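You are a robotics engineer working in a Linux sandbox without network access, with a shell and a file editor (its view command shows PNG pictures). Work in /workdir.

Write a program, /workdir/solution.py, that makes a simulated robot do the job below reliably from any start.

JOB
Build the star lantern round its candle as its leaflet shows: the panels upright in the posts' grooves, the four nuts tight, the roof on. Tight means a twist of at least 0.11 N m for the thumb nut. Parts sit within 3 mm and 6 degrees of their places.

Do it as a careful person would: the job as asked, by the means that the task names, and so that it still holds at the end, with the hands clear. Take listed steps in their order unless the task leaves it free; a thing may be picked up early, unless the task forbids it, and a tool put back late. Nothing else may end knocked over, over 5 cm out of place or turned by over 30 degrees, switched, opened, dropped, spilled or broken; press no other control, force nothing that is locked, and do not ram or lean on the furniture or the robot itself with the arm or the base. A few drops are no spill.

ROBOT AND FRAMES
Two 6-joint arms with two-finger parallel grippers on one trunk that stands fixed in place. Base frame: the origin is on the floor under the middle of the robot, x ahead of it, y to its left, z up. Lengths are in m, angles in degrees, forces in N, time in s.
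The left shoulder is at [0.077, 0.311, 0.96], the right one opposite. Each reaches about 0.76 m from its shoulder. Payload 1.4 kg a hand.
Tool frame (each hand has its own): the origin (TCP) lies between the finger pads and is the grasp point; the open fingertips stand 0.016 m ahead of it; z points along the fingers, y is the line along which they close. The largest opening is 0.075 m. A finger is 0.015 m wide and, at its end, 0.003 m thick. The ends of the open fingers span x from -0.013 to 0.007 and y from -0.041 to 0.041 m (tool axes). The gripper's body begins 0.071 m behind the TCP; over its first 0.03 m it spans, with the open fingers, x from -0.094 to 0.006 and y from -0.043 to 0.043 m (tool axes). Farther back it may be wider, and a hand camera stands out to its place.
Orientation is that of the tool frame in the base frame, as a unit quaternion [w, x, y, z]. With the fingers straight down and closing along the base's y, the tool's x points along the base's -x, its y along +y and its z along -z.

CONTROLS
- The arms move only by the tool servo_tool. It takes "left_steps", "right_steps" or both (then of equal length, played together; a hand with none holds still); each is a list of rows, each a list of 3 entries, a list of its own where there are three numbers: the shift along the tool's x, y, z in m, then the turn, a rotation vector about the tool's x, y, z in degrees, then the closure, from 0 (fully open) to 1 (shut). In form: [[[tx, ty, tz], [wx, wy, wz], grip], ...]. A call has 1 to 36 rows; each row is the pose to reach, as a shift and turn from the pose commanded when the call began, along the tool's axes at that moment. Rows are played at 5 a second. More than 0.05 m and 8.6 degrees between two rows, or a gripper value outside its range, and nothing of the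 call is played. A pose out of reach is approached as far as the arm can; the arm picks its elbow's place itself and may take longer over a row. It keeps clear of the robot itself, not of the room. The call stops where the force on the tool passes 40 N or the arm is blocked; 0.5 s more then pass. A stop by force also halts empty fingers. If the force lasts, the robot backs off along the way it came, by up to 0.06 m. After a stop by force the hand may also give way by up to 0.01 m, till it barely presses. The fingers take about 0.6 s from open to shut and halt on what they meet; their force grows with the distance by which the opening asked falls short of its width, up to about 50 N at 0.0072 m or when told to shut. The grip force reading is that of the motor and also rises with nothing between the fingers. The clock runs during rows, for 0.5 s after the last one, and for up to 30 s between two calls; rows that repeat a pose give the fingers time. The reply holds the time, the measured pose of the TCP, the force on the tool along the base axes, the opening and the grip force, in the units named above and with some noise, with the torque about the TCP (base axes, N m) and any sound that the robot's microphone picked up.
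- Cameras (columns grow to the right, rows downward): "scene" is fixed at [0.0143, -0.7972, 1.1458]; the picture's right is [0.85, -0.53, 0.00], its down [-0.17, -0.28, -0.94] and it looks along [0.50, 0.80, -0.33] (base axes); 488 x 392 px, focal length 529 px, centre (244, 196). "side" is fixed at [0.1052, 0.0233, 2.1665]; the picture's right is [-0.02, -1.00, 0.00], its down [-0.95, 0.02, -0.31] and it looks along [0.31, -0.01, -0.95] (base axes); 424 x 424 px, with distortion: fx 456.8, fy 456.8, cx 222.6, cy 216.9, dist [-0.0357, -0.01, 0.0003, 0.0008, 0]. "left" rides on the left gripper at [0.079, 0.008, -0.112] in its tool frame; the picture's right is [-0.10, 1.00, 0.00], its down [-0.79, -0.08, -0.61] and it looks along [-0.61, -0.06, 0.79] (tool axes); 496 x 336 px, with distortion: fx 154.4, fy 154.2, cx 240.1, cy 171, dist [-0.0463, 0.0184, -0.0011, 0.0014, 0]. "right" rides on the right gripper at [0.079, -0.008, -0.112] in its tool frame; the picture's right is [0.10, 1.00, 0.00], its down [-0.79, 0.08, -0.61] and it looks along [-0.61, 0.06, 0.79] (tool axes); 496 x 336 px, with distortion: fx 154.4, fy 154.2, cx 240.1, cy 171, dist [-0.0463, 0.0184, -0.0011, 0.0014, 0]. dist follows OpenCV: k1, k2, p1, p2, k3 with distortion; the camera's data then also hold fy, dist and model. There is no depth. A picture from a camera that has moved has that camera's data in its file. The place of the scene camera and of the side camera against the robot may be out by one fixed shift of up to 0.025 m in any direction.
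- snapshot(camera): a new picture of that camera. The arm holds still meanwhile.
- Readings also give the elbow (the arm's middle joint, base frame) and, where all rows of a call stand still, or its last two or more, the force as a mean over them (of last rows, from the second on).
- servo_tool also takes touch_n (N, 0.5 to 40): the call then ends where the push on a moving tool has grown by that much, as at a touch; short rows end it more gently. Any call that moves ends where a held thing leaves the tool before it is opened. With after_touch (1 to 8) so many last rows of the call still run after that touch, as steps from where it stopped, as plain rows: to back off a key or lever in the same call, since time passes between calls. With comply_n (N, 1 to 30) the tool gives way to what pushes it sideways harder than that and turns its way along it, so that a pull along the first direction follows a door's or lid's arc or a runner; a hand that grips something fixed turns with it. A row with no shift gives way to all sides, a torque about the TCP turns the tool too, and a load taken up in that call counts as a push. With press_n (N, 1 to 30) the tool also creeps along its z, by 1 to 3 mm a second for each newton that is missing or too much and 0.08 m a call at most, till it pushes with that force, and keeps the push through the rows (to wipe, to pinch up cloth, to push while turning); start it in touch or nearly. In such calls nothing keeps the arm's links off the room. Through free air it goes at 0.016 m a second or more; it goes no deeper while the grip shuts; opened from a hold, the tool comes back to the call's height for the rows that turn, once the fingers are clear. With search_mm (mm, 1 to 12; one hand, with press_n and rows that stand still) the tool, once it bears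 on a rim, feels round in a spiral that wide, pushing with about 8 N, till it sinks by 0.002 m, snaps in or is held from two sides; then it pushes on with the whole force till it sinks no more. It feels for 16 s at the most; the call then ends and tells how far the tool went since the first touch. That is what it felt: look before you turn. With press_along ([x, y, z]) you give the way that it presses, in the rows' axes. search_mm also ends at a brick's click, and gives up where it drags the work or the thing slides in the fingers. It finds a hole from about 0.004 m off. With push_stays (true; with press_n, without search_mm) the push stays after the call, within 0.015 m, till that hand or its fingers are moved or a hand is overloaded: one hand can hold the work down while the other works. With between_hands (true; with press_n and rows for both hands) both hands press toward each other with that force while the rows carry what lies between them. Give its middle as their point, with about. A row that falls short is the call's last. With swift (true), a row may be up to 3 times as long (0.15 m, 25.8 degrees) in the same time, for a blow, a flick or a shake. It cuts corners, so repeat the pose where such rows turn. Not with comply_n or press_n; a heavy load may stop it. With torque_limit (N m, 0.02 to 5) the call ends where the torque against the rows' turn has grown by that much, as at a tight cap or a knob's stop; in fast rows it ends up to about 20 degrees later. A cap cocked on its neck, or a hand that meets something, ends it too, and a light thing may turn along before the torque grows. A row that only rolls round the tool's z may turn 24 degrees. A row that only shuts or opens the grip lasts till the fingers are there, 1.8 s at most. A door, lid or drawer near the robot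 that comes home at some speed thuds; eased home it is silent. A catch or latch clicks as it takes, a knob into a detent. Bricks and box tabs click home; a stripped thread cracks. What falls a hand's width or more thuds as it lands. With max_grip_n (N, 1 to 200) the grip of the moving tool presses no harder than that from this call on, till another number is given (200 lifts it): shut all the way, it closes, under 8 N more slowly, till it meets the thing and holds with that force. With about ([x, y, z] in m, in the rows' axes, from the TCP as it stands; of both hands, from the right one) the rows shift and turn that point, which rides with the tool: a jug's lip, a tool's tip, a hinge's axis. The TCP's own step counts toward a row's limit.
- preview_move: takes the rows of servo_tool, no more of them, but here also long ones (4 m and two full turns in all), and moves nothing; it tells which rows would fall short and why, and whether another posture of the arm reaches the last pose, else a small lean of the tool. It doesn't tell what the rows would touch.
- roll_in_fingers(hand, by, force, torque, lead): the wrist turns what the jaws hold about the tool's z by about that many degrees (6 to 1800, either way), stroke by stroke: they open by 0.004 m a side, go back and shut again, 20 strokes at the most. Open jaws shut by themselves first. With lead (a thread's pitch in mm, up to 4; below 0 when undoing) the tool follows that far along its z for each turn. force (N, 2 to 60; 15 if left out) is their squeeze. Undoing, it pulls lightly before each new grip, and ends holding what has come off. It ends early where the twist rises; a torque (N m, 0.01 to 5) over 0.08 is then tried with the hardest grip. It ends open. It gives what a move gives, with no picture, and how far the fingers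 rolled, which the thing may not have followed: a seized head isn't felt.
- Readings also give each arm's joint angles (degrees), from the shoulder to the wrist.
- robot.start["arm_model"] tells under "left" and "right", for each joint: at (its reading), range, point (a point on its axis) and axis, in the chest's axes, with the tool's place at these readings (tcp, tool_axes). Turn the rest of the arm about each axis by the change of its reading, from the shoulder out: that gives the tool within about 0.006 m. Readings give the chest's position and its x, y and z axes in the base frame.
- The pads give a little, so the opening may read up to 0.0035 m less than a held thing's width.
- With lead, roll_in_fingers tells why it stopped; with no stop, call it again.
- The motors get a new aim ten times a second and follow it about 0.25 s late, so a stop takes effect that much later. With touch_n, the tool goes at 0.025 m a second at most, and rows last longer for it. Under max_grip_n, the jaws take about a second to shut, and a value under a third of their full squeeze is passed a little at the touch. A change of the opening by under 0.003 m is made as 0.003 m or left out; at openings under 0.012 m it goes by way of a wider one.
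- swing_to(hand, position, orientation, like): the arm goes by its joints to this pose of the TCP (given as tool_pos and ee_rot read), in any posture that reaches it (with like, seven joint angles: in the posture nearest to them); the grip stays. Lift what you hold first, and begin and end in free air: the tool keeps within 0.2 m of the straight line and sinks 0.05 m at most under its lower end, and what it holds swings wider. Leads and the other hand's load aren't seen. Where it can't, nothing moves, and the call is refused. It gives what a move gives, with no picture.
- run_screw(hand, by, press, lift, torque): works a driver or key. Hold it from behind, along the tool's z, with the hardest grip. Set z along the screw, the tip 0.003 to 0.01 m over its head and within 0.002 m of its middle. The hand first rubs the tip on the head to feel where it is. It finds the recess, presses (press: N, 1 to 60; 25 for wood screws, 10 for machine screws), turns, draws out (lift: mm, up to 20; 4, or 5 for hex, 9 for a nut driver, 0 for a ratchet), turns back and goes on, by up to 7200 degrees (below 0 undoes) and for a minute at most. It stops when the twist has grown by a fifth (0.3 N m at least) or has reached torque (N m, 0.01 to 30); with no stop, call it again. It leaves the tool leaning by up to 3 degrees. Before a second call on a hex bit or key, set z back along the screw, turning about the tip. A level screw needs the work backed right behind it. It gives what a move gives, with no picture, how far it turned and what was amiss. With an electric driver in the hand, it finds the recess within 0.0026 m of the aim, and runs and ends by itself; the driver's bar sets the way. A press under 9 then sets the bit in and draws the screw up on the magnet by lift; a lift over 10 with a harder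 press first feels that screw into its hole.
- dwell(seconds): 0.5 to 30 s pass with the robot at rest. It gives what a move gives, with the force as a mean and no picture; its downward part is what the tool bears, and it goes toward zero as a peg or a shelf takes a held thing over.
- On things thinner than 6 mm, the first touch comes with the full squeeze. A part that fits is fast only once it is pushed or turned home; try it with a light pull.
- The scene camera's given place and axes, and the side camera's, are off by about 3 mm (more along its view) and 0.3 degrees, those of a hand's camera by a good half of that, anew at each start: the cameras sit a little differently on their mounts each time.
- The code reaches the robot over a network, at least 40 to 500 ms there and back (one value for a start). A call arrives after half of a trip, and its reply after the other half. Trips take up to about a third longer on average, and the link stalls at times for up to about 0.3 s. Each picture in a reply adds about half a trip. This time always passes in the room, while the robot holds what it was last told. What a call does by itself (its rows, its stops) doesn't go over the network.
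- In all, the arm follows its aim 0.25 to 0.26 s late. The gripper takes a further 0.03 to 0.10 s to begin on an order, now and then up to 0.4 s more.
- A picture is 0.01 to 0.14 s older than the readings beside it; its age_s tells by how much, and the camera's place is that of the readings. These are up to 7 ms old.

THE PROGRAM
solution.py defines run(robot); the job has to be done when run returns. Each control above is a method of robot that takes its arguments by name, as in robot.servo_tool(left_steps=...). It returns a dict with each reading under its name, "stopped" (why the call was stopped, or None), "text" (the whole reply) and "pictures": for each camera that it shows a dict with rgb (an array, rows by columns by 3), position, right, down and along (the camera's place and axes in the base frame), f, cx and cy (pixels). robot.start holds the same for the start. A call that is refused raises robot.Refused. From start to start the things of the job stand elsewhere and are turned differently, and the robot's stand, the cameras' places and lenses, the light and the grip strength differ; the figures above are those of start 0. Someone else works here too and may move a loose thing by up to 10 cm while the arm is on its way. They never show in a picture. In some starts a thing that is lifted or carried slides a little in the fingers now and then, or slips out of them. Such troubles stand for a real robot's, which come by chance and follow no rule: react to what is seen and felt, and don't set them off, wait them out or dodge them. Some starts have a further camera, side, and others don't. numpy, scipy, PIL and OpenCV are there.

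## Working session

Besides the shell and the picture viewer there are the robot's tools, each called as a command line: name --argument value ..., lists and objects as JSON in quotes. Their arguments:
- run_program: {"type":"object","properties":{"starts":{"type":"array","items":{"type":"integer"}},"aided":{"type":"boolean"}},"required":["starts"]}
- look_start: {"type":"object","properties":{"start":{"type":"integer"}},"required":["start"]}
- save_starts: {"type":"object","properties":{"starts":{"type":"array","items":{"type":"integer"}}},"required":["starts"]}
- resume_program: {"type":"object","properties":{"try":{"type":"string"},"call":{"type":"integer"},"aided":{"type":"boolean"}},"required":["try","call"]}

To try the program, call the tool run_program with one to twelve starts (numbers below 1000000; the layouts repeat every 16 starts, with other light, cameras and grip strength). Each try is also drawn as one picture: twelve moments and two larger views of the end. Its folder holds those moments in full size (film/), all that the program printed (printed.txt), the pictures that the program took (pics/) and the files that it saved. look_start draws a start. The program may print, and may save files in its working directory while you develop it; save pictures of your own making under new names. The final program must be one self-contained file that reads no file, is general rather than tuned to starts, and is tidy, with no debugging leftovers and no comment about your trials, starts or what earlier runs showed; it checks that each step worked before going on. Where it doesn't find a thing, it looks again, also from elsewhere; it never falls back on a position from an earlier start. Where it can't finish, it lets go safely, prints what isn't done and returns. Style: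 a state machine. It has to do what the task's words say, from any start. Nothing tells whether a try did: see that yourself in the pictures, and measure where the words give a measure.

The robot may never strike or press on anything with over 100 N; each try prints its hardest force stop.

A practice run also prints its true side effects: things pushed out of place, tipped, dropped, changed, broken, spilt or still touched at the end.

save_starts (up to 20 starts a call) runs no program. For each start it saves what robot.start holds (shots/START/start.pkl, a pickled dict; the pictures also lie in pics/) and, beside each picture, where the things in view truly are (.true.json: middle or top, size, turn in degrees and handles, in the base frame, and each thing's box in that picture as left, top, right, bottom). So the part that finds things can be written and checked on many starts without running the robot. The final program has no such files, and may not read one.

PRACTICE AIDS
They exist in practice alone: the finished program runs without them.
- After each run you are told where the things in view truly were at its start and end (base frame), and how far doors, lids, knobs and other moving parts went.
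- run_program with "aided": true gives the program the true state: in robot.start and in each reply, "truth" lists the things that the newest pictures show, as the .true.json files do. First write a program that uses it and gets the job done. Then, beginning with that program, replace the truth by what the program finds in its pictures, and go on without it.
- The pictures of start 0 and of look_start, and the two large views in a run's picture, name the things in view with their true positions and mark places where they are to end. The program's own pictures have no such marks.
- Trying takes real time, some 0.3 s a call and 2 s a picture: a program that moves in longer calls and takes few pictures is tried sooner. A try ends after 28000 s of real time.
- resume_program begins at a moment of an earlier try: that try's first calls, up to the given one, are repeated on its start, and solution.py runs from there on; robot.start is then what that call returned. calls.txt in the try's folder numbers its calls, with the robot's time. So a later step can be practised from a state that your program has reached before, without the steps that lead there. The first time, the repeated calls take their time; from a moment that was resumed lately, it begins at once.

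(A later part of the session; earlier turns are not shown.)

```bash
cd /workdir; cat src/d_view.py src/e_world.py
```

```text
# ---------------------------------------------------------------- pictures

# Colours are log(red / green), log(blue / green) and log(green), less those of the mat.
# Per tone: the first two, their change with the third, their spreads and correlation,
# then the third and its spread.
TONES = np.array([
    [0.000, 0.000, -0.025, 0.017, 0.035, 0.030, -0.3, -0.05, 0.30],
    [0.550, -0.326, 0.039, -0.065, 0.060, 0.075, -0.7, -0.68, 0.30],
    [0.358, -0.650, -0.091, 0.450, 0.110, 0.210, -0.7, -0.35, 0.42],
    [0.336, -0.264, -0.045, 0.073, 0.035, 0.040, -0.6, 0.00, 0.32],
    [-0.181, 0.600, -0.059, 0.037, 0.080, 0.130, -0.5, -0.93, 0.32],
    [0.250, -0.165, 0.001, 0.070, 0.028, 0.030, -0.6, 0.31, 0.30],
    [0.880, 0.020, -0.177, 0.049, 0.150, 0.050, -0.2, -0.75, 0.35],
    [0.338, -0.226, -0.048, 0.060, 0.022, 0.028, -0.4, 0.29, 0.26],
    [0.186, 0.059, -0.044, 0.033, 0.045, 0.045, -0.2, -0.90, 0.55]], np.float32)


def balanced_colours(rgb):
    """Takes the camera's colour cast out. The mat is the least red of the bright things that are not blue."""
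    logs = np.log(cv2.GaussianBlur(rgb.astype(np.float32), (0, 0), 0.6) + 6)
    colours = np.dstack([logs[..., 0] - logs[..., 1], logs[..., 2] - logs[..., 1], logs[..., 1]])
    some, mat = colours[::3, ::3].reshape(-1, 3), np.array([-0.175, -0.08, 4.75], np.float32)
    some = some[(some[:, 2] > 3.7) & (np.abs(some[:, 1] - mat[1]) < 0.25)]
    if len(some) > 400:
        mat = np.median(some[np.argsort(some[:, 0])[:400]], axis=0)
    for window in ((0.06, 0.06, 0.9), (0.04, 0.04, 0.6), (0.03, 0.03, 0.45)):
        near = some[(np.abs(some - mat) < window).all(1)]
        if len(near) > 30:
            mat = np.median(near, axis=0)
    return colours - mat


def tone_chances(rgb):
    """For each tone a map of the chance that a pixel shows it, from 0 to 255."""
    red, blue, light = np.moveaxis(balanced_colours(rgb), 2, 0).copy()
    odds = []
    for u, v, du, dv, su, sv, r, level, sl in TONES:
        a, b = (red - u - du * light) / su, (blue - v - dv * light) / sv
        off = (a * a - 2 * r * a * b + b * b) / (1 - r * r) + ((light - level) / sl) ** 2
        odds.append((1 + off / 12) ** -7.5 / (su * sv * sl * np.sqrt(1 - r * r)))
    chances = np.array(odds) / (sum(odds) + 1)
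    chances[WOOD] += 0.6 * chances[TABLE] + 0.4 * chances[WAX]
    return np.round(np.minimum(chances, 1) * 255).astype(np.uint8)


class View:
    """One picture, with its camera's pose T and the posed shapes of the robot that may hide things."""

    def __init__(self, picture, arm=None, stance=()):
        self.arm, self.stance = arm, stance
        self.rgb = np.ascontiguousarray(picture["rgb"])
        self.size = np.array(self.rgb.shape[1::-1])
        self.focal = np.array([picture["f"], picture.get("fy", picture["f"])])
        self.centre = np.array([picture["cx"], picture["cy"]]) - 0.5
        self.dist = np.array(picture.get("dist", np.zeros(5)), float)
        self.image, self.chances = self.rgb.astype(np.float32), tone_chances(self.rgb)
        self.T = self.reading = camera_pose(picture)
        self.screens = []

    @property
    def eye(self):
        return self.T[:3, 3]

    def chance(self, tone, uv):
        return pixels(self.chances[tone], uv) / np.float32(255)

    def project(self, points):
        """The points' pixels, and which of them lie within the picture."""
        P = (points - self.eye) @ self.T[:3, :3]
        z = np.maximum(P[..., 2], 1e-3)
        x, y = np.clip(P[..., 0] / z, -3, 3), np.clip(P[..., 1] / z, -3, 3)
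        k1, k2, p1, p2, k3 = self.dist
        r2 = x * x + y * y
        near = np.minimum(r2, 4)
        radial = 1 + near * (k1 + near * (k2 + near * k3))
        uv = np.stack([x * radial + 2 * p1 * x * y + p2 * (r2 + 2 * x * x),
                       y * radial + p1 * (r2 + 2 * y * y) + 2 * p2 * x * y], -1) * self.focal + self.centre
        return uv, (P[..., 2] > 0.02) & (r2 < 3.5) & ((uv > 2) & (uv < self.size - 3)).all(-1)

    def open_part(self, screens, level, step=2):
        """A map of where the camera sees down to the given level past all screens."""
        u, v = np.meshgrid(*(np.arange(0, n, step) + (step - 1) / 2 for n in self.size))
        K = np.array([[self.focal[0], 0, self.centre[0]], [0, self.focal[1], self.centre[1]], [0, 0, 1]])
        rays = cv2.undistortPoints(np.c_[u.ravel(), v.ravel()][:, None], K, self.dist)[:, 0]
        rays = np.c_[rays, np.ones(len(rays))] @ self.T[:3, :3].T
        points = self.eye + rays * ((self.eye[2] - level) / np.maximum(-rays[:, 2:], 0.2))
        free = in_sight(self.eye, points, screens).reshape(u.shape).astype(np.float32)
        return cv2.resize(free, None, fx=step, fy=step)[:self.size[1], :self.size[0]]


def pixels(image, uv):
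    uv = uv.astype(np.float32)
    flat = uv.reshape(len(uv), -1, 2)
    values = cv2.remap(image, flat[..., 0], flat[..., 1], cv2.INTER_LINEAR, borderMode=cv2.BORDER_REPLICATE)
    return values.reshape(uv.shape[:-1] + image.shape[2:])


def in_sight(eye, points, screens):
    """Which points are not hidden from eye. A screen is a shape, its pose and a margin."""
    free = np.ones(len(points), bool)
    rays = points - eye
    lengths = np.linalg.norm(rays, axis=1)
    for shape, T, grow in screens:
        centre, radius = apply(T, shape.centre) - eye, shape.radius + 2 * abs(grow)
        along = rays @ centre / lengths
        near = free & (centre @ centre - along ** 2 < radius ** 2) & (along > -radius) & (along - radius < lengths)
        if near.any():
            back = inv(T)
            free[near] = ~shape.blocks(apply(back, eye), apply(back, points[near]), grow)
    return free


class Outline:
    """Points on the visible edges of a posed shape, and where the picture shows these edges."""

    def __init__(self, view, shape, T, screens, reach):
        eye = apply(inv(T), view.eye)
        rays = eye - (shape.a + shape.b) / 2
        one, other = (rays * shape.one_face).sum(1) > 0, (rays * shape.other_face).sum(1) > 0
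        rim = one != other
        shown = np.nonzero(np.where(shape.smooth | (reach > 4), rim, one | other))[0]
        run, rays = shape.b[shown] - shape.a[shown], rays[shown]
        length = np.linalg.norm(np.cross(run, rays), axis=1) / (rays * rays).sum(1) * view.focal[0]
        count = np.clip(np.round(length / 2.5 + 0.3), 0, 60).astype(int)
        edge = np.repeat(shown, count)
        part = (np.arange(len(edge)) - np.repeat(np.cumsum(count) - count, count) + 0.5) / np.repeat(count, count)
        points = apply(T, shape.a[edge] + part[:, None] * (shape.b[edge] - shape.a[edge]))
        uv, good = view.project(points)
        good[good] = in_sight(view.eye, points[good], screens + [(shape, T, -0.4 * MM)])
        edge, self.points, self.uv = edge[good], points[good], uv[good]
        self.rim, self.tone = rim[edge], shape.tone[edge]
        if len(edge) < 4:
            self.points, self.rim, self.shift, self.strength = self.points[:0], self.rim[:0], np.zeros(0), np.zeros(0)
            return
        moves = (view.project(self.points[:, None] + 1e-5 * np.eye(3))[0] - self.uv[:, None]) / 1e-5
        self.along = unit(np.einsum("nk,nkd->nd", (shape.b[edge] - shape.a[edge]) @ T[:3, :3].T, moves))
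        self.across = self.along[:, ::-1] * [-1, 1]
        slope = np.einsum("nkd,nd->nk", moves, self.across)
        outward = (shape.one_face[edge] + shape.other_face[edge]) @ T[:3, :3].T
        flip = np.where((slope * outward).sum(1) < 0, -1, 1)[:, None]
        self.across, slope = self.across * flip, slope * flip
        self.slopes = np.c_[slope, np.cross(self.points, slope)]
        self.shift, self.strength = (self.by_tone if reach > 4 else self.by_contrast)(view, reach)

    def __len__(self):
        return len(self.points)

    def profiles(self, view, steps):
        uv = self.uv[:, None] + steps[:, None] * self.across[:, None]
        chance = np.zeros(uv.shape[:2])
        for tone in np.unique(self.tone):
            chance[self.tone == tone] = view.chance(tone, uv[self.tone == tone])
        return uv, chance

    def by_tone(self, view, reach):
        """Where the shape's tone ends, seen from inside."""
        width = int(np.clip(reach / 2, 3, 8))
        steps = np.arange(-int(reach) - width, int(reach) + width) + 0.5
        total = np.pad(np.cumsum(self.profiles(view, steps)[1], axis=1), ((0, 0), (1, 0)))
        drop = (2 * total[:, width:-width] - total[:, :-2 * width] - total[:, 2 * width:]) / width
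        places = np.arange(-int(reach), int(reach) + 1)
        best = (drop * np.exp(-0.5 * (places / reach) ** 2)).argmax(1)
        return places[best].astype(float), np.clip(drop[np.arange(len(best)), best] * 1.5, 0, 1) ** 2

    def by_contrast(self, view, reach):
        """The likeliest step of colour across each edge, to a fraction of a pixel."""
        steps = np.arange(-np.ceil(reach) - 2, np.ceil(reach) + 2.1, 0.5)
        uv, chance = self.profiles(view, steps)
        colour = sum(pixels(view.image, uv + k * self.along[:, None]) for k in (-1, 0, 1)) / 3
        step = colour[:, 5:-1] - colour[:, 1:-5]
        step -= 0.6 * self.rim[:, None, None] * step.mean(2, keepdims=True)
        step = np.linalg.norm(step, axis=2)
        gate = np.where(self.rim[:, None], 0.15 + 0.85 * chance[:, :-8] * (1 - 0.6 * chance[:, 8:]), 0.5)
        before, here, after, places = step[:, :-2], step[:, 1:-1], step[:, 2:], steps[4:-4]
        strength = ((here >= after) & (here > before)) * gate * here ** 2 / (here ** 2 + 12 ** 2)
        best = (strength * np.sqrt(here) * np.exp(-0.5 * (places / reach) ** 2)).argmax(1)
        at = np.arange(len(best)), best
        bend = np.minimum(before[at] - 2 * here[at] + after[at], -1e-6)
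        return places[best] + np.clip(0.25 * (before[at] - after[at]) / bend, -0.5, 0.5), strength[at]

    def evidence(self, twist, tolerance):
        """Information matrix and vector about the shape's twist against the camera.

        Points that miss by more than tolerance pixels after the given twist count little,
        and the points of one outline are not independent: more of them add less and less,
        and the light may widen or shift it as a whole.
        """
        miss = self.shift - self.slopes @ twist
        weight = self.strength / (1 + (miss / tolerance) ** 2) ** 2
        weight = weight / (1 + weight.sum() / 50) / (0.6 * tolerance) ** 2
        columns = np.c_[self.slopes, self.shift, 0.35 * self.rim, 0.1 * self.across]
        A = columns.T @ (columns * weight[:, None])
        A = A[:6, :7] - A[:6, 7:] @ np.linalg.solve(A[7:, 7:] + np.eye(3), A[7:, :7])
        return A[:, :6], A[:, 6]

    def support(self):
        """For each point how well the picture bears it out, from 0 to 1."""
        return self.strength * np.exp(-0.5 * (self.shift / 0.6) ** 2)


def spread(shift, turn, height=None, lean=None):
    """Standard deviations of a nudge from mm and degrees; height and lean default to shift and turn."""
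    height, lean = shift if height is None else height, turn if lean is None else lean
    return np.r_[np.array([shift, shift, height]) * MM, np.array([lean, lean, turn]) * DEG]


# How a part may be pushed about where it lies, and how far its edges are sought, in pixels.
PUSH, REACHES = spread(5, 6, 0.1, 0.1), (14, 9, 6, 3.5, 2, 1.5)


def refine(views, shape, T, screens, deviations, reaches, axes=np.eye(3)):
    """Draws a shape's pose to the edges in the views. The deviations of its middle are along the axes."""
    for reach in reaches:
        middle = pose(apply(T, shape.centre), axes)
        J = twists(middle) @ spun(axes) * deviations
        outlines = [o for o in (Outline(view, shape, T, view.screens + screens, reach) for view in views) if len(o)]
        step = np.zeros(6)
        for ease in (2.5, 1.0) if outlines else ():
            A, b = map(sum, zip(*(o.evidence(J @ step, ease * (0.4 + 0.2 * reach)) for o in outlines)))
            step = np.linalg.solve(J.T @ A @ J + np.eye(6), J.T @ b)
        T = middle @ nudged(np.eye(4), step * deviations) @ inv(middle) @ T
    return T


Merit = collections.namedtuple("Merit", "total edges tones area")


def merit(views, shape, T, screens):
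    """How well views bear a pose out: a sum to compare poses by, the shares of its rim and its tone, and its area."""
    total = rim = borne = area = matched = 0.0
    for view in views:
        outline = Outline(view, shape, T, view.screens + screens, 1.5)
        support = outline.support()
        seen, share = tone_match(view, shape, T, view.screens + screens)
        total += (support - np.where(outline.rim, 0.3, 0.15)).sum() + seen * (share - 0.5) / 12
        rim, borne = rim + outline.rim.sum(), borne + support[outline.rim].sum()
        area, matched = area + seen, matched + seen * share
    return Merit(total, borne / (rim + 10), matched / (area + 30), area)


def visible_skin(view, shape, T, screens):
    """The points on a posed shape's faces that a view shows, with their tones and their areas in pixels."""
    points, normals = apply(T, shape.skin[:, :3]), shape.skin[:, 3:6] @ T[:3, :3].T
    rays = view.eye - points
    area = (rays * normals).sum(1) / np.linalg.norm(rays, axis=1) ** 3 * shape.patch * view.focal[0] ** 2
    good = view.project(points)[1] & (area > 0)
    good[good] = in_sight(view.eye, points[good], screens + [(shape, T, -0.4 * MM)])
    return points[good], shape.skin[good, 6].astype(int), area[good]


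def tone_match(view, shape, T, screens):
    """The visible area of a posed shape in pixels, and the share of it that has the shape's tones."""
    points, tones, area = visible_skin(view, shape, T, screens)
    uv = view.project(points)[0]
    matched = sum(area[tones == tone] @ view.chance(tone, uv[tones == tone]) for tone in np.unique(tones))
    return area.sum(), matched / max(area.sum(), 1e-9)


def hunt(views, shape, T, screens, half):
    """The best pose of a shape that has been pushed from T by up to half, and turned by up to 45 degrees."""
    steps = np.arange(-half, half + MM, 8 * MM)
    shifts, tried = np.array([(x, y, 0) for x in steps for y in steps]), []
    masks = [view.open_part(view.screens, T[2, 3] + 0.05) for view in views]
    for turn in range(-40, 41, 10):
        turned, score = T @ pose(R=rot_z(turn * DEG)), np.zeros(len(shifts))
        for view, mask in zip(views, masks):
            points, tones, area = visible_skin(view, shape, turned, [])
            for tone in np.unique(tones):
                uv, good = view.project(points[tones == tone] + shifts[:, None])
                score += (good * pixels(mask, uv) * (view.chance(tone, uv) - 0.35)) @ area[tones == tone]
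        tried.append((score.max(), shifted(turned, shifts[score.argmax()])))
    tried.sort(key=lambda entry: -entry[0])
    found = [refine(views, shape, start, screens, PUSH, REACHES) for _, start in tried[:4]]
    return max(found, key=lambda T: merit(views, shape, T, screens).total)


def groove_votes(view, T, screens):
    """For each side of a post, how strongly a view speaks for a groove in it: as a stripe, and as a notch in the top."""
    votes, light = np.zeros(4), np.log(view.image.sum(2) + 20)
    screens = view.screens + screens + [(SHAPES["post"], T, 0)]
    across, high = np.meshgrid(np.linspace(-6, 6, 17), np.linspace(6, 80, 20))
    for k in range(4):
        side = T @ pose(R=rot_z(k * np.pi / 2))
        points = apply(side, np.stack([np.full(high.shape, 10.2), across, high], -1) * MM)
        uv, good = view.project(points)
        uv = uv[(good & in_sight(view.eye, points.reshape(-1, 3), screens).reshape(high.shape)).all(1)]
        if len(uv) >= 4:
            width = abs(unit(uv[-1, 8] - uv[0, 8])[::-1] * [1, -1] @ (uv[:, -1] - uv[:, 0]).mean(0))
            rows = pixels(light, uv)
            profile = np.median(rows - rows[:, [0, 1, -2, -1]].mean(1, keepdims=True), axis=0)
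            dark, bright = sorted([profile[:2].mean(), profile[-2:].mean()])
            stripe = max(profile[3:-3].max() - bright, dark - profile[3:-3].min()) > 0.07
            votes[k] += (3 if stripe else -3) if width > 5.5 else 1.5 * stripe
        points = apply(side, np.array([(7.4, -6, 85.3), (7.4, 0, 85.3), (7.4, 6, 85.3), (2.4, 0, 85.3)]) * MM)
        uv, good = view.project(points)
        span = uv[2] - uv[0]
        size = min(0.42 * norm(span), abs(unit(span)[::-1] * [1, -1] @ (uv[3] - uv[1])))
        if size > 2 and good.all() and in_sight(view.eye, points, screens).all():
            one, notch, other = pixels(light, uv[:3])
            votes[k] += 2 if max(min(one, other) - notch, notch - max(one, other)) > 0.13 else -1
    return votes


# ---------------------------------------------------------------- the filter

MAT_DOUBT = spread(15, 2, 5, 0.001)


class Thing:
    """A part, or the mat. Its pose is kept in the frame of what carries it: the mat, a hand or the base."""

    def __init__(self, kind, first):
        self.kind, self.shape = kind, SHAPES[kind]
        self.states = slice(first, first + 6)
        self.local = self.carrier = self.seat = self.move = self.last_seen = self.last_figure = None
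        self.done, self.searches, self.plans, self.shunned, self.votes = False, 0, 0, [], np.zeros(4)

    @property
    def known(self):
        return self.local is not None and (not isinstance(self.carrier, Thing) or self.carrier.known)

    @property
    def held(self):
        return isinstance(self.carrier, Arm)

    def rides(self, owner):
        """Whether it is owner, or moves with it."""
        return owner in (self, self.carrier) or (isinstance(self.carrier, Thing) and self.carrier.rides(owner))

    @property
    def middle(self):
        return apply(self.T, self.shape.centre)

    def parent(self):
        if self.carrier is None:
            return np.eye(4)
        return self.carrier.tool() if self.held else self.carrier.T

    @property
    def T(self):
        return self.parent() @ self.local


class World:
    """A Kalman filter over both arms' errors and the poses of all things."""

    KIT = ["mat", "base", "cup", "candle", "frame", "roof"] + ["post", "panel", "nut"] * 4

    def __init__(self, start):
        n = len(ERROR_SPREAD)
        self.arms = [Arm(name, start, i * n) for i, name in enumerate(HANDS)]
        self.things = [Thing(kind, 2 * n + 6 * i) for i, kind in enumerate(self.KIT)]
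        self.mat, self.base = self.things[:2]
        self.veils = []
        self.P = np.diag(np.r_[ERROR_SPREAD, ERROR_SPREAD, np.zeros(6 * len(self.KIT))] ** 2)

    def parts(self, kind=None):
        return [thing for thing in self.things[1:] if thing.known and kind in (None, thing.kind)]

    def riders(self, owner):
        return [thing for thing in self.parts() if thing.rides(owner)]

    def figure(self, thing):
        """The shape of a part together with all that rides on it."""
        riders, shape = self.riders(thing), Shape()
        if len(riders) < 2:
            return thing.shape
        for rider in riders:
            shape.include(rider.shape, inv(thing.T) @ rider.T)
        return shape.close(40, 1200)

    def other(self, arm):
        return self.arms[arm is self.arms[0]]

    def forget(self, states, deviations):
        self.P[states, :] = self.P[:, states] = 0
        self.P[states, states] = np.diag(np.square(deviations))

    def put(self, thing, T, deviations):
        thing.carrier = None if thing is self.mat else self.mat
        thing.local, thing.votes = inv(thing.parent()) @ T, np.array([1.0, 1.0, 0.0, 0.0])
        self.forget(thing.states, deviations)

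    def lose(self, thing):
        """From now on the thing's place is unknown."""
        if thing.known:
            thing.last_seen, thing.last_figure, thing.searches = inv(self.mat.T) @ thing.T, self.figure(thing), 0
        thing.local = thing.carrier = thing.seat = None
        thing.done = False
        self.forget(thing.states, np.zeros(6))

    def loosen(self, thing, deviations, about=None):
        """Adds doubt about a thing's pose; its turns are about a point in its carrier's frame."""
        M = twists(pose(np.zeros(3) if about is None else about - thing.local[:3, 3])) * deviations
        self.P[thing.states, thing.states] += M @ M.T

    def moved(self, arm, kept=np.zeros(6)):
        """A motion keeps these shares of the play in the joints, and adds a new, unknown one."""
        states = slice(arm.states.start + PLAY.start, arm.states.stop)
        arm.errors[PLAY] *= kept
        self.P[states, :] *= kept[:, None]
        self.P[:, states] *= kept
        self.P[states, states] += np.diag((1 - kept ** 2) * PLAY_SPREAD ** 2)

    def slopes(self, owner, camera=False):
        """The twist of a thing, a tool or its camera for a change of each state."""
        J = np.zeros((6, len(self.P)))
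        if isinstance(owner, Arm):
            J[:, owner.states] = owner.slopes(camera)
        elif owner is not None:
            J += self.slopes(owner.carrier)
            J[:, owner.states] = twists(owner.T) @ spun(owner.parent()[:3, :3])
        return J

    def hand_over(self, thing, carrier):
        """From now on the thing moves with carrier."""
        T, J = thing.T, self.slopes(thing)
        thing.carrier = carrier
        thing.local = inv(thing.parent()) @ T
        F = np.eye(len(self.P))
        F[thing.states] = np.linalg.solve(twists(T) @ spun(thing.parent()[:3, :3]), J - self.slopes(carrier))
        self.P = F @ self.P @ F.T

    def shift_states(self, d):
        for arm in self.arms:
            arm.errors = arm.errors + d[arm.states]
        for thing in self.things:
            if thing.local is not None:
                thing.local = nudged(thing.local, d[thing.states])

    def screens(self, *but):
        """The shapes on the table that may hide a thing."""
        screens = [(thing.shape, thing.T, 0.2 * MM) for thing in self.parts() if thing not in but]
        return screens + [(STANDS, self.mat.T, 0.0), (self.mat.shape, self.mat.T, -2 * MM), (PLATFORM, np.eye(4), 0.01)]

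    def ground(self, points):
        """The height of what lies under points in the mat's frame: table, mat, rack, rails, base or frame."""
        x, y = points[..., 0] / MM, points[..., 1] / MM
        on_mat = (np.abs(x) < MAT_HALF[0]) & (np.abs(y) < MAT_HALF[1])
        on_rack = (np.abs(x - 42) < 85) & (np.abs(y - 300) < 47)
        on_rails = (np.abs(x - 70) < 70) & (np.abs(np.abs(y + 290) - 30) < 4)
        heights = np.select([on_rack, on_rails, on_mat], [17 * MM, 9 * MM, 0], TABLE_Z - MAT_Z)
        for kind, top in (("base", PLATE), ("frame", FRAME_HEIGHT)):
            for T in [inv(self.mat.T) @ thing.T for thing in self.parts(kind) if not thing.held]:
                heights[(np.abs(apply(inv(T), points)[..., :2]) < 60 * MM).all(-1)] = T[2, 3] + top * MM
        return heights

    def dropped(self, kind, R, middle):
        """The pose, in the mat's frame, of a part turned by R and let down with its middle over a point."""
        shape = SHAPES[kind]
        T = pose(np.r_[middle[:2], 0] - R @ shape.centre, R)
        points = apply(T, shape.wire)
        heights = self.ground(points)
        if kind == "panel" and R[2, 2] > 0.9:
            heights = np.minimum(heights, 4 * MM)
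        return shifted(T, UP * (heights - points[:, 2]).max())

    def stance(self):
        return [(arm.q, arm.opening) for arm in self.arms]

    def stand(self, stance):
        for arm, (q, opening) in zip(self.arms, stance):
            arm.q, arm.opening = q, opening

    def view(self, picture, arm):
        """A hand camera's picture, with how both arms stand in it."""
        view = View(picture, arm, self.stance())
        self.place_view(view)
        return view

    def fit_mounts(self, views):
        """The cameras' places as read on their tools; a mean, since the tools' readings are rounded."""
        for k, arm in enumerate(self.arms):
            mounts = [inv(link_frames(arm.shoulder, view.stance[k][0])[-1]) @ view.reading
                      for view in views if view.arm is arm]
            arm.mount = nudged(arm.mount, np.mean([offset(arm.mount, mount) for mount in mounts], axis=0))

    def calibrate(self, views, reach):
        """Goes through earlier views with all the first doubt: all at once, then one by one, as the play differs."""
        now = self.stance()
        for batches, widest in (([views], reach), ([[view] for view in views], 4)):
            learned = np.zeros(len(self.P))
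            self.forget(self.mat.states, MAT_DOUBT)
            for arm in self.arms:
                self.forget(arm.states, ERROR_SPREAD)
                learned[arm.states] = (arm.errors - USUAL_ERRORS) * (len(batches) == 1)
            for batch in batches:
                self.observe(batch, widest, learned)
                for arm in self.arms:
                    self.moved(arm)
        self.stand(now)

    def place_view(self, view):
        self.stand(view.stance)
        arm = view.arm
        arm.q = joint_angles(arm.shoulder, view.reading @ inv(arm.mount))
        view.T = arm.tool() @ arm.eye()
        view.screens = [(arm.bodies()[0][0], arm.tool(), 1.5 * MM)]
        view.screens += [(shape, T, 3 * MM) for shape, T in self.other(arm).bodies()]

    def blur(self, view, thing, J):
        """How far off the thing's corners may appear, in pixels."""
        points = apply(thing.T, corners(thing.shape.low, thing.shape.high))
        C = J @ self.P @ J.T
        moves = [np.c_[np.eye(3), -skew(point)] for point in points]
        return view.focal[0] * np.mean([np.sqrt(np.trace(M @ C @ M.T) / 2) / max(norm(point - view.eye), 0.05)
                                        for M, point in zip(moves, points)])

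    def observe(self, views, widest=40, learned=0):
        """Updates the filter by the things' edges in hand cameras' pictures, from coarse to fine.

        The states may have been drawn to the same pictures before, by so much as learned.
        """
        total, slopes, reaches = np.zeros(len(self.P)) + learned, {}, {}
        for view in views:
            self.place_view(view)
            eye = self.slopes(view.arm, camera=True)
            for thing in [self.mat] + self.parts():
                slopes[view, thing] = self.slopes(thing) - eye
                reaches[view, thing] = np.clip(2.5 * self.blur(view, thing, slopes[view, thing]), 3, widest)
        while reaches:
            found = [(Outline(view, thing.shape, thing.T, view.screens + self.screens(thing), reach),
                      slopes[view, thing], reach) for (view, thing), reach in reaches.items()]
            step = np.zeros(len(total))
            for ease in (2.5, 1.5, 1.0):
                information, pull = np.zeros(self.P.shape), np.zeros(len(total))
                for outline, J, reach in found:
                    if len(outline):
                        A, b = outline.evidence(J @ step, ease * (0.25 + 0.2 * reach))
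                        information, pull = information + J.T @ A @ J, pull + J.T @ b
                P = np.linalg.solve(np.eye(len(total)) + self.P @ information, self.P)
                step = P @ (pull + information @ total) - total
            total += step
            self.shift_states(step)
            for view in views:
                self.place_view(view)
            if max(reaches.values()) <= 1.5:
                self.P = (P + P.T) / 2
                break
            reaches = {key: max(reach * 0.65, 1.5) for key, reach in reaches.items()}

    def follow(self, thing, views, deviations):
        """Goes after a part that may have shifted on its carrier, with all that rides on it. Returns its merit."""
        shape, screens, axes = self.figure(thing), self.screens(*self.riders(thing)), thing.parent()[:3, :3]
        T = refine(views, shape, thing.T, screens, deviations, REACHES, axes)
        here, there = (merit(views, shape, each, screens) for each in (thing.T, T))
        if thing is self.base and not thing.held and max(here.edges, there.edges) < 0.28:
            T = hunt(views, shape, thing.T, screens, 0.048)
            there = merit(views, shape, T, screens)
        shift = spun(axes.T) @ offset(thing.T @ pose(shape.centre), T @ pose(shape.centre))
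        surprise = min(norm(shift / np.maximum(deviations, spread(2, 3))) ** 2, 40) / 2
        if there.total < here.total + 0.15 * abs(here.total) + 4 + surprise or there.edges < max(0.2, here.edges):
            return here
        thing.local = inv(thing.parent()) @ T
        self.loosen(thing, deviations / 2, apply(thing.local, shape.centre))
        self.observe(views, 3)
        return there

    def read_grooves(self, post, views):
        """Adds up what the views show of a post's grooves, and turns it to suit. Tells whether it had to."""
        votes = post.votes + sum(groove_votes(view, post.T, self.screens(post)) for view in views)
        quarters = int(np.argmax(votes + np.roll(votes, -1)))
        post.local, post.votes = post.local @ pose(R=rot_z(quarters * np.pi / 2)), np.roll(votes, -quarters)
        return quarters > 0
```

```bash
cd /workdir; cat src/f_find.py src/g_space.py src/i_rig.py
```

```text
# ---------------------------------------------------------------- finding things

CELL = 4 * MM


def grid(low, high):
    return np.stack(np.meshgrid(*(np.arange(a, b, CELL) for a, b in zip(low, high)), [0.0], indexing="ij"), -1)[:, :, 0]


def tone_map(views, masks, points, tone):
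    """The chance of a tone at a grid of points, as a mean over the views that see each; and their weight."""
    total, weights = 0, 1e-3
    for view, mask in zip(views, masks):
        uv, good = view.project(points)
        weight = good * pixels(mask, uv) * np.minimum(0.25 / np.linalg.norm(points - view.eye, axis=2), 1) ** 2
        total, weights = total + weight * view.chance(tone, uv), weights + weight
    return (total / weights).astype(np.float32), weights


def find_mat(views):
    """A first, rough pose of the mat: the place where a rectangle of its size covers the most teal."""
    low, high, best = (-0.1, -0.9), (1.1, 0.9), (0, None)
    masks = [view.open_part(view.screens, MAT_Z) * (1 - view.chances[GREY] / np.float32(255)) for view in views]
    for yaw in np.arange(-20, 21, 2.5) * DEG:
        T = pose((0, 0, MAT_Z), rot_z(yaw))
        teal, weights = tone_map(views, masks, apply(T, grid(low, high)), TEAL)
        vote = ((teal - 0.3) * (weights > 0.01)).astype(np.float32)
        score = cv2.boxFilter(vote, -1, tuple(int(2 * half * MM / CELL) | 1 for half in MAT_HALF[::-1]))
        cell = np.unravel_index(score.argmax(), score.shape)
        if score.max() > max(best[0], 0.1):
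            best = score.max(), T @ pose([*(low + CELL * np.array(cell)), 0])
    return best[1]


def rest_table():
    """Per kind the ways it can rest: its turn, the period of its yaw, and the yaw steps worth trying."""
    up, side, over = np.eye(3), rot_x(np.pi / 2), rot_x(np.pi)
    table = {"base": [(up, 90, 9)], "frame": [(up, 90, 9)],
             "panel": [(up, 180, 18), (side, 360, 24)],
             "roof": [(up, 90, 6), (rot_x(124.7 * DEG), 360, 18)],
             "post": [(up, 360, 24), (side, 360, 24), (side @ rot_z(np.pi / 2), 360, 24),
                      (side @ rot_z(np.pi), 360, 24)],
             "candle": [(up, 0, 1), (side, 360, 18)],
             "cup": [(up, 0, 1), (over, 0, 1), (side, 360, 12)],
             "nut": [(up, 0, 1), (side, 360, 12), (over, 0, 1)]}
    return {kind: [(R, [rot_z(period * DEG * k / steps) @ R for k in range(steps)]) for R, period, steps in rests]
            for kind, rests in table.items()}


RESTS = rest_table()
MAIN_TONE = {"base": BROWN, "frame": BROWN, "panel": BLUE, "roof": RED, "post": WOOD, "candle": WAX,
             "cup": BRASS, "nut": BRASS}
STANDING = {"panel": [(np.array(slot) * MM, rot_z(np.pi / 2)) for slot in RACK_SLOTS],
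            "frame": [(np.array(FRAME_STAND) * MM, np.eye(3))]}
FLAT, LOOSE, ANYHOW = spread(3, 8, 0.05, 0.05), spread(3, 8, 0.3, 4), spread(3, 8, 3, 8)


def probes(shape, tone, R):
    """Points within and just beside a shape that is turned by R, from the ground under its middle."""
    skin = shape.skin[shape.skin[:, 6] == tone, :3]
    inside = (skin[::len(skin) // 40] - shape.centre) @ R.T * 0.85
    ring = inside + 9 * MM * np.c_[np.resize(circle(1, n=7), (len(inside), 2)), np.zeros(len(inside))]
    ring = np.vstack([ring, inside + (unit(inside * [1, 1, 0]) * 0.15 * shape.radius + 0.8 * (ring - inside))])
    ring = ring[~shape.blocks(shape.centre + 10 * R[2], ring @ R + shape.centre - 0.1 * R[2], 3 * MM)]
    foot = UP * ((shape.tips - shape.centre) @ R[2]).min()
    return inside - foot, ring - foot


class Finder:
    """Looks for parts in a set of views. All its poses are in the mat's frame."""

    def __init__(self, world, views):
        self.world, self.views, self.mat = world, views, world.mat.T

    def nearest(self, point, count):
        point = apply(self.mat, point)
        seeing = [view for view in self.views if view.project(point)[1]
                  and in_sight(view.eye, point[None], view.screens)[0]]
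        return sorted(seeing, key=lambda view: norm(view.eye - point))[:count]

    def guesses(self, kind, low, high):
        """Places where a part's tone fills its shape and no more, best first, with the turns that may fit."""
        for place, R in STANDING.get(kind, ()):
            if (low < place).all() and (place < high).all():
                yield place, [R]
        shape, tone = SHAPES[kind], MAIN_TONE[kind]
        levels = np.arange(-4, 2 * shape.radius / MM, 7) * MM
        masks = [self.mask(view, tone) for view in self.views]
        floor = grid(low, high)
        if kind not in ("base", "frame"):
            floor[..., 2] = self.world.ground(floor)
        pad, (nx, ny) = int(shape.radius / CELL) + 5, floor.shape[:2]
        volume = np.array([np.pad(tone_map(self.views, masks, apply(self.mat, floor + UP * level), tone)[0], pad)
                           for level in levels])
        turns, scores = [], []
        for rest, yaws in RESTS[kind]:
            inside, beside = probes(shape, tone, rest)
            for R in yaws:
                means = []
                for points in (inside, beside):
                    cells = np.round((points @ (R @ rest.T).T)[:, :2] / CELL).astype(int) + pad
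                    layers = np.abs(points[:, 2:] - levels).argmin(1)
                    means.append(sum(volume[k, i:i + nx, j:j + ny] for (i, j), k in zip(cells, layers)) / len(points))
                turns.append(R)
                scores.append(cv2.dilate(means[0] - 0.7 * means[1], None))
        best = cv2.GaussianBlur(np.max(scores, axis=0), (0, 0), 1)
        for _ in range(6):
            i, j = np.unravel_index(best.argmax(), best.shape)
            if best[i, j] < 0.2:
                return
            here = np.array([score[i, j] for score in scores])
            yield low + CELL * np.array([i, j]), [R for R, score in zip(turns, here) if score > 0.85 * here.max() - 0.04]
            cv2.circle(best, (int(j), int(i)), max(int(0.4 * shape.radius / CELL), 4), 0, -1)

    def mask(self, view, tone):
        """Where a view may show something new. Wood can be told only against the mat."""
        known = [(thing.shape, thing.T, 1.5 * MM) for thing in self.world.parts()
                 if tone == BROWN or MAIN_TONE[thing.kind] != BROWN]
        mask = view.open_part(view.screens + known, self.mat[2, 3])
        if tone == WOOD:
            mask *= 1 - view.open_part([(SHAPES["mat"], self.mat, -2 * MM)], self.mat[2, 3] - 0.01)
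        return mask

    def refine(self, shape, T, deviations, views, reaches):
        return inv(self.mat) @ refine(views, shape, self.mat @ T, self.world.screens(), deviations, reaches)

    def merit(self, shape, T, views):
        """The merits of a pose; one that is not upright has to show more."""
        found = merit(views, shape, self.mat @ T, self.world.screens())
        toppled = int(T[2, 2] < 0.99) + int(T[2, 2] < -0.5)
        return found._replace(total=found.total - (0.08 * abs(found.total) + 2) * toppled)

    def settle(self, kind, middle, turns):
        """The best pose of a part near a point: its merits, the pose, and how free it is to shift and lean."""
        shape, dropped = SHAPES[kind], self.world.dropped
        views = self.nearest(np.r_[middle, 0.01 + self.world.ground(np.r_[middle, 0][None])], 6)
        flat, tried, found = LOOSE if kind == "panel" else FLAT, [], []
        for R in turns:
            T = self.refine(shape, dropped(kind, R, middle), FLAT, views[:3], (8, 3.5))
            T = dropped(kind, T[:3, :3], apply(T, shape.centre))
            tried.append((self.merit(shape, T, views[:3]).total, T))
        for _, T in sorted(tried, key=lambda entry: -entry[0])[:4]:
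            T = self.refine(shape, T, flat, views, (3, 2, 1.5))
            found.append((self.merit(shape, T, views), T, flat))
        best, T, _ = max(found, key=lambda entry: entry[0].total)
        middle, ring = apply(T, shape.centre), np.c_[circle(1), np.zeros(16)]
        under = self.world.ground(middle + 1.2 * shape.radius * ring)
        starts = [T] if best.edges < 0.45 else []
        if np.ptp(under) > 0 and kind != "base" and (best.edges < 0.45 or kind not in ("panel", "frame")):
            slope = unit(np.cross(UP, (under.mean() - under) @ ring))
            starts = [T] + [dropped(kind, rot_exp(slope * lean * DEG) @ R, middle)
                            for lean in (14, 30) for R in (T[:3, :3], rot_z(yaw_of(T)))]
        for start in starts:
            T = self.refine(shape, start, ANYHOW, views, (5, 3, 2, 1.5, 1.5))
            leaning = self.merit(shape, T, views)
            found.append((leaning._replace(total=leaning.total - 0.06 * abs(best.total) - 2), T, ANYHOW))
        return max(found, key=lambda entry: entry[0].total)

    def find(self, things, low, high, needed):
        """Puts missing things of one kind where the views show them, within a window on the table."""
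        world, kind, shape, things = self.world, things[0].kind, things[0].shape, list(things)
        for middle, turns in self.guesses(kind, np.array(low), np.array(high)):
            if any(norm(apply(inv(self.mat), other.middle)[:2] - middle) < 0.013 for other in world.parts()):
                continue
            found, T, doubt = self.settle(kind, middle, turns)
            free = all(gap_between(shape, self.mat @ T, other.shape, other.T, 0) > -3 * MM for other in world.parts())
            if found.edges > 0.15 and found.edges + found.tones > needed and free:
                world.put(things.pop(0), self.mat @ T, doubt / 2)
            if not things:
                return


# ---------------------------------------------------------------- free space

class Trouble(Exception):
    """A step that did not go as planned."""


class Space:
    """What one arm has to keep clear of, as the world stands."""

    def __init__(self, world, arm, skip=(), alone=False, more=()):
        self.arm, mat = arm, world.mat.T
        self.load = [(thing.shape, inv(arm.tool()) @ thing.T) for thing in world.riders(arm)]
        self.solids = [(thing.shape, thing.T, 0) for thing in world.parts()
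                       if not thing.rides(arm) and thing not in skip]
        self.solids += [(shape, mat, 0) for shape in (world.mat.shape, STANDS, TABLE_TOP, *world.veils)]
        self.solids += [(*body, 0) for body in more]
        self.solids += [(ROOM, mat, 0.012), (PLATFORM, np.eye(4), 0.012)]
        if not alone:
            self.solids += [(shape, T, 0.02) for shape, T in world.other(arm).bodies()]
        self.backs = np.array([inv(T) for _, T, _ in self.solids])
        self.boxes = np.array([[shape.low - grow, shape.high + grow] for shape, _, grow in self.solids])

    def gaps(self, bodies, enough):
        """The clearances, where less than enough, between posed shapes and the solids."""
        found = []
        for body, B in bodies:
            centres = self.backs[:, :3] @ B @ np.r_[body.centre, 1]
            apart = np.linalg.norm(centres - np.clip(centres, self.boxes[:, 0], self.boxes[:, 1]), axis=1)
            for k in np.nonzero(apart < body.radius + enough)[0]:
                shape, T, grow = self.solids[k]
                found.append(gap_between(shape, T, body, B, enough + grow) - grow)
        return np.array(found + [enough])

    def gap(self, q, enough):
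        """The clearance of the arm, with what it holds, at the readings q."""
        bodies = self.arm.bodies(q)
        return self.gaps(bodies + [(shape, bodies[0][1] @ T) for shape, T in self.load], enough).min()

    def branches(self, root, tree):
        """Ways on from a posture: straight up or back, by the shoulder, up to parking height, then by chance."""
        T, rng = self.arm.tool(root[0][0]), np.random.default_rng(0)
        moves = self.arm.solve(np.array([shifted(T, d) for d in (0.04 * UP, -0.05 * T[:3, 2], 0.09 * UP)]))
        lifts = [np.clip(root[0][0] + high * np.array([0, -1, 0, 0.4, 0, 0]) * DEG, *LIMITS.T) for high in (7, 14, 24)]
        for q in sorted((q for q in [*moves, *lifts] if not np.isnan(q[0])), key=lambda q: swept(q, root[0][0])):
            yield root, q
        for way, gap in tree[::-1]:
            yield (way, gap), np.r_[way[-1][0], PARKED[1:4], way[-1][4:]]
        for _ in range(60):
            way, gap = tree[rng.integers(len(tree))]
            yield (way, gap), self.arm.solve(shifted(self.arm.tool(way[-1]), rng.normal((-0.015, 0, 0.025), 0.035)))

    def free(self, a, b, first, last):
        """Whether the way from a to b keeps a clearance that starts at first and ends at last."""
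        length = swept(a, b)
        u = np.linspace(0, 1, int(length / 0.012) + 2)
        grown = 0.15 * np.maximum(length * u - 0.02, 0)
        needs = np.minimum(np.minimum(first + grown, last + grown[::-1]), MARGIN)
        return all(self.gap(a + u[k] * (b - a), MARGIN) >= needs[k] for k in np.argsort(np.arange(len(u)) * 0.618 % 1))

    def route(self, start, end):
        """The corners of a free way between two postures, or None. Ways grow from both ends till they meet."""
        trees = [[([q], self.gap(q, MARGIN) - 1.5 * MM)] for q in (start, end)]
        (_, first), (_, last) = trees[0][0], trees[1][0]
        if last < -4 * MM:
            return None
        if self.free(start, end, first, last):
            return [end]
        for growths in zip(*(self.branches(tree[0], tree) for tree in trees)):
            for side, ((way, before), q) in enumerate(growths):
                gap = -1 if np.isnan(q[0]) else self.gap(q, MARGIN) - 1.5 * MM
                if gap < min(before, 0.01) or not self.free(way[-1], q, before, gap):
                    continue
                trees[side].append((way + [q], gap))
                for other, there in trees[1 - side][:7] + trees[1 - side][7:][-4:]:
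                    if self.free(q, other[-1], gap, there):
                        return (way + [q] + other[::-1])[::1 - 2 * side][1:]
        return None


MARGIN = 0.018
PARKED = np.array([0, -10, 95, 70, 0, 0]) * DEG


def swept(a, b):
    """About how far the hand's parts go between two postures."""
    return norm((b - a) * [0.45, 0.45, 0.4, 0.28, 0.2, 0.11])


def strain(q):
    """A cost for postures near a joint's limit, or far from plain."""
    room = np.minimum(q - LIMITS[:, 0], LIMITS[:, 1] - q) / DEG
    return (np.maximum(1 - room / [10, 10, 22, 10, 25, 12], 0) ** 2).sum(-1) * 3 + (q[..., 4] / 0.8) ** 2


def viewpoints(world, arm, points, before=(), busy=(), distance=0.17):
    """Postures that show the points from near by, and from another side than before; best first.

    The posed shapes in busy are where the other arm is going to be.
    """
    middle, space = np.mean(points, axis=0), Space(world, arm)
    heading = np.arctan2(*(middle - arm.shoulder[:3, 3])[1::-1])
    turns = np.array([rot_z(heading) @ rot_y(np.pi - tilt * DEG) @ rot_x(side * DEG) @ rot_z(roll * DEG)
                      for tilt in (0, 18, 36, 54, 72) for side in (-25, 0, 25) for roll in (-90, -45, 0, 45, 90)])
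    sights = unit([(-0.3, 0, 1), (-0.55, -0.6, 1), (-0.55, 0.6, 1), (-0.2, -0.35, 1), (-0.2, 0.35, 1),
                   (0.1, -0.7, 1), (0.1, 0.7, 1), (0.15, 0, 1)])
    ranges = distance * np.array([1, 1.15, 1.35, 1.6, 1.9, 2.3])
    R, sight, far = (np.array(column) for column in zip(*itertools.product(turns, sights, ranges)))
    rays, poses = np.einsum("nij,nj->ni", R, sight), np.tile(np.eye(4), (len(R), 1, 1))
    poses[:, :3, :3], poses[:, :3, 3] = R, middle - rays * far[:, None] - R @ arm.eye()[:3, 3]
    qs, poses = np.vstack([arm.solve(poses), arm.q]), np.vstack([poses, [arm.tool()]])
    eyes = poses @ arm.eye()
    seen = np.einsum("npi,nij->npj", points - eyes[:, None, :3, 3], eyes[:, :3, :3])
    framed = (np.abs(seen[..., :2]) < seen[..., 2:] * [1.4, 0.98]).all((1, 2))
    rays = middle - eyes[:, :3, 3]
    costs = 3 * np.linalg.norm(rays, axis=1) / distance + 3 * (unit(rays)[:, 2] + 0.65) ** 2
    costs += strain(qs) + 0.35 * np.linalg.norm(qs - arm.q, axis=1) + np.where(framed, 0, np.nan)
    costs[-1] -= 0.7
    for eye in before:
        costs += 4 * (unit(rays) @ unit(middle - eye)) ** 4
    order = np.argsort(costs)[:np.isfinite(costs).sum()]
    hand = np.vstack([arm.bodies()[0][0].tips[::7], CAMERA.tips[::3]])
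    hands = np.einsum("nij,pj->npi", poses[order, :3, :3], hand) + poses[order, None, :3, 3]
    free = np.ones(len(order), bool)
    for shape, T, grow in space.solids + [(*body, 0.013) for body in busy]:
        local = apply(inv(T), hands)
        near = free[:, None] & ((local > shape.low - grow - 0.022) & (local < shape.high + grow + 0.022)).all(2)
        near[near] = shape.distance(local[near]) < grow + 0.022
        free &= ~near.any(1)
    screens = [(shape, T, grow) for shape, T, grow in world.screens()
               if shape.distance(apply(inv(T), points)).min() > 2 * MM + grow]
    screens += [(shape, T, 3 * MM) for shape, T in (busy[:4] or world.other(arm).bodies())]
    for k in order[free][:500]:
        bodies = arm.bodies(qs[k])
        if (in_sight(eyes[k, :3, 3], points, screens + [(*bodies[0], 2 * MM)]).mean() > 0.6
                and space.gap(qs[k], 0.025) > 0.02
                and all(gap_between(*body, *other, 0.035) >= 0.035 for body in bodies for other in busy)):
            yield qs[k]


# ---------------------------------------------------------------- moving and looking

# A fading shake of the joints frees them of their friction, so that they come to rest on their aim.
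SHAKE = np.array([0.5, 0.6, -0.6, 0.5, 0.3, 0.45]) * DEG
FADE = np.r_[np.linspace(1.4, 0.3, 14), 0]
FULL, GENTLE, UPRIGHT, STILL = np.array([[1] * 6, [0.55, 0.8, 0.8, 0.8, 0.7, 0.8], [0, 0.8, 0.8, 0.8, 0, 0], [0] * 6])
LASTING = np.array([0, 1, 1, 1, 1, 1])


class Stopped(Trouble):
    """The robot ended a motion before its last row."""


class FellShort(Trouble):
    """The arm could not take a pose."""


class Rig:
    """The robot's controls, in terms of true poses. It keeps the world up to date."""

    def __init__(self, robot, world):
        self.robot, self.world = robot, world

    def note(self, reply):
        for arm in self.world.arms:
            arm.read(reply)
        return reply

    def play(self, arm, qs, **options):
        """Commands the postures one by one, allowing for the droop under a load."""
        for first in range(0, len(qs), 36):
            aims = [link_frames(arm.shoulder, q + arm.droop)[-1] for q in qs[first:first + 36]]
            steps = [inv(arm.aim) @ T for T in aims]
            rows = [[D[:3, 3].tolist(), (rot_log(D[:3, :3]) / DEG).tolist(), arm.closure] for D in steps]
            reply = self.note(self.robot.servo_tool(**{arm.name + "_steps": rows}, **options))
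            arm.aim = aims[-1]
            if reply["stopped"] or any("reach" in key for key in reply):
                arm.aim, arm.adrift = read_pose(reply, arm.name), True
                raise Stopped(reply["stopped"]) if reply["stopped"] else FellShort(f"the {arm.name} arm fell short")
            if arm.width and not arm.holds:
                raise Trouble(f"the {arm.name} hand is empty")
        return reply

    def steady(self, arm):
        """After a stop, the pose that the arm is told to keep is not known exactly. This sets it anew."""
        if arm.adrift:
            x, y, z, w = Rotation.from_matrix(arm.aim[:3, :3]).as_quat()
            with contextlib.suppress(self.robot.Refused):
                reply = self.robot.swing_to(hand=arm.name, position=arm.aim[:3, 3].tolist(),
                                            orientation=[w, x, y, z], like=list(arm.joints))
                arm.adrift = bool(self.note(reply)["stopped"])

    @staticmethod
    def commanded(arm):
        return joint_angles(arm.shoulder, arm.aim) - arm.droop

    def aimed(self, arm):
        """The true pose that the tool is told to take."""
        return arm.tool(self.commanded(arm) + arm.errors[PLAY] * LASTING)

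    @staticmethod
    def posture(arm, T):
        q = joint_angles(nudged(arm.shoulder, arm.errors[SHOULDER]), T, arm.errors[LINKS])
        if np.isnan(q).any():
            raise Trouble("out of reach")
        return q - arm.bends(q) - arm.errors[PLAY] * LASTING

    @staticmethod
    def glide(arm, a, b):
        """Postures from one to another that start and end softly."""
        poses = [link_frames(arm.shoulder, q)[-1] for q in np.linspace(a, b, 9)]
        steps = np.array([offset(A, B) for A, B in zip(poses, poses[1:])])
        longest = max(np.linalg.norm(steps[:, :3], axis=1).max() / 0.045, np.linalg.norm(steps[:, 3:], axis=1).max() / 0.14)
        u = np.linspace(0, 1, int(12 * longest * (1.3 if arm.width else 1)) + 3)[1:, None]
        return list(a + u * u * (3 - 2 * u) * (b - a))

    def travel(self, arm, q):
        """Takes a free way to a posture, and tells whether there was one."""
        self.steady(arm)
        if swept(q, self.commanded(arm)) < MM:
            return True
        way = Space(self.world, arm).route(arm.q, q)
        if way is not None:
            self.world.moved(arm)
            self.play(arm, [row for a, b in zip([self.commanded(arm)] + way, way) for row in self.glide(arm, a, b) + [b]])
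        return way is not None

    def line(self, arm, T, shake=STILL, step=5 * MM, fade=True, **options):
        """Goes straight to a pose, shaking the joints by the given shares on the way and at its end."""
        now = self.aimed(arm)
        d = offset(now, T)
        count = int(max(norm(d[:3]), 0.1 * norm(d[3:])) / step) + 1
        qs = [self.posture(arm, nudged(now, d * k / count)) for k in range(1, count + 1)]
        sizes = np.r_[np.ones(max(count - 4, 0)), FADE] if fade and shake.any() else np.r_[np.ones(count), 0]
        qs += qs[-1:] * (len(sizes) - count)
        self.world.moved(arm, np.exp(-swept(qs[-1], arm.q) / 0.15) * np.r_[0.95 * (shake is UPRIGHT), [0.97] * 5])
        self.play(arm, qs + np.outer(sizes * (-1) ** np.arange(len(sizes)), shake * SHAKE), **options)

    def withdraw(self, arm, way):
        """Moves the tool by a shift, or by as much of it as is in reach."""
        for share in (1, 0.7, 0.4, 0.2):
            T = shifted(arm.tool(), share * way)
            if not np.isnan(arm.solve(T)[0]):
                return self.line(arm, T, GENTLE, 6 * MM, fade=False)

    def stir(self, arm, T, radius, depth):
        """Comes to a pose where a part bears on a rim, feels round in circles and twists, and goes on down by depth."""
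        now, k = self.aimed(arm), np.arange(1, 29)
        size = np.interp(k, (1, 5, 13, 21, 28), (0, 0.5, 1, 1, 0))[:, None]
        circles = size * radius * np.c_[np.cos(k * 0.9), np.sin(k * 0.9), np.zeros((len(k), 3)), 22 * np.sin(k * 0.62)]
        bearing = np.interp(k, (0, 4, 20, 25), (0, 0.5 * MM, min(4 * MM, depth), 0))
        way = np.minimum(k / 4, 1)[:, None] * offset(now, T) + circles
        way[:, :3] += np.outer(bearing, arm.downward()) - np.outer(np.interp(k, (20, 25), (0, depth)), UP)
        self.world.moved(arm, 0.97 * LASTING)
        shake = 0.8 * np.minimum(2 * size, 1) * (-1) ** k[:, None] * GENTLE * SHAKE
        self.play(arm, [self.posture(arm, nudged(now, d)) for d in way] + shake)

    def turn(self, arm, path, start, end, step, **options):
        """Follows a path of poses, given by an angle, with a soft start and end."""
        u = np.linspace(0, 1, int(1.5 * abs(end - start) / step) + 3)[1:]
        qs = [self.posture(arm, path(angle)) for angle in start + u * u * (3 - 2 * u) * (end - start)]
        sizes = np.r_[np.ones(len(qs) - 1), 0.7, 0.45, 0.25, 0]
        self.world.moved(arm)
        self.play(arm, qs + qs[-1:] * 3 + np.outer(sizes * (-1) ** np.arange(len(sizes)), GENTLE * SHAKE),
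                  swift=True, **options)

    def twist(self, arm, T):
        """Eases the tool to a pose, and tells the torque about the upright that then bears on it."""
        q = self.posture(arm, T)
        self.world.moved(arm, 0.97 * LASTING)
        reply = self.play(arm, q + np.outer([-0.6, 0.5, -0.4, 0.3, -0.2, 0, 0, 0, 0], GENTLE * SHAKE))
        return reply[arm.name + "_moment"][2]

    def weigh(self, arm, shake, trust):
        """Takes a share of what the joints fall short after a shake in free air as their droop."""
        droop = arm.droop + trust * (self.commanded(arm) - arm.q) * (shake > 0)
        arm.droop = np.clip(droop, -1.8 * DEG, 1.8 * DEG)

    def fingers(self, arm, opening):
        arm.closure, arm.width = 1 - opening / 0.075, 0.0
        self.play(arm, [self.commanded(arm)])

    def grip(self, arm, force):
        arm.closure, arm.width = 1.0, 0.0
        self.play(arm, [self.commanded(arm)] * 2, max_grip_n=force)
        arm.width = max(arm.opening, 0.1 * MM)

    def snap(self, arm):
        return self.world.view(self.robot.snapshot(camera=arm.name)["pictures"][arm.name], arm)

    def look(self, *arms):
        views = [self.snap(arm) for arm in arms]
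        self.world.observe(views)
        return views
```

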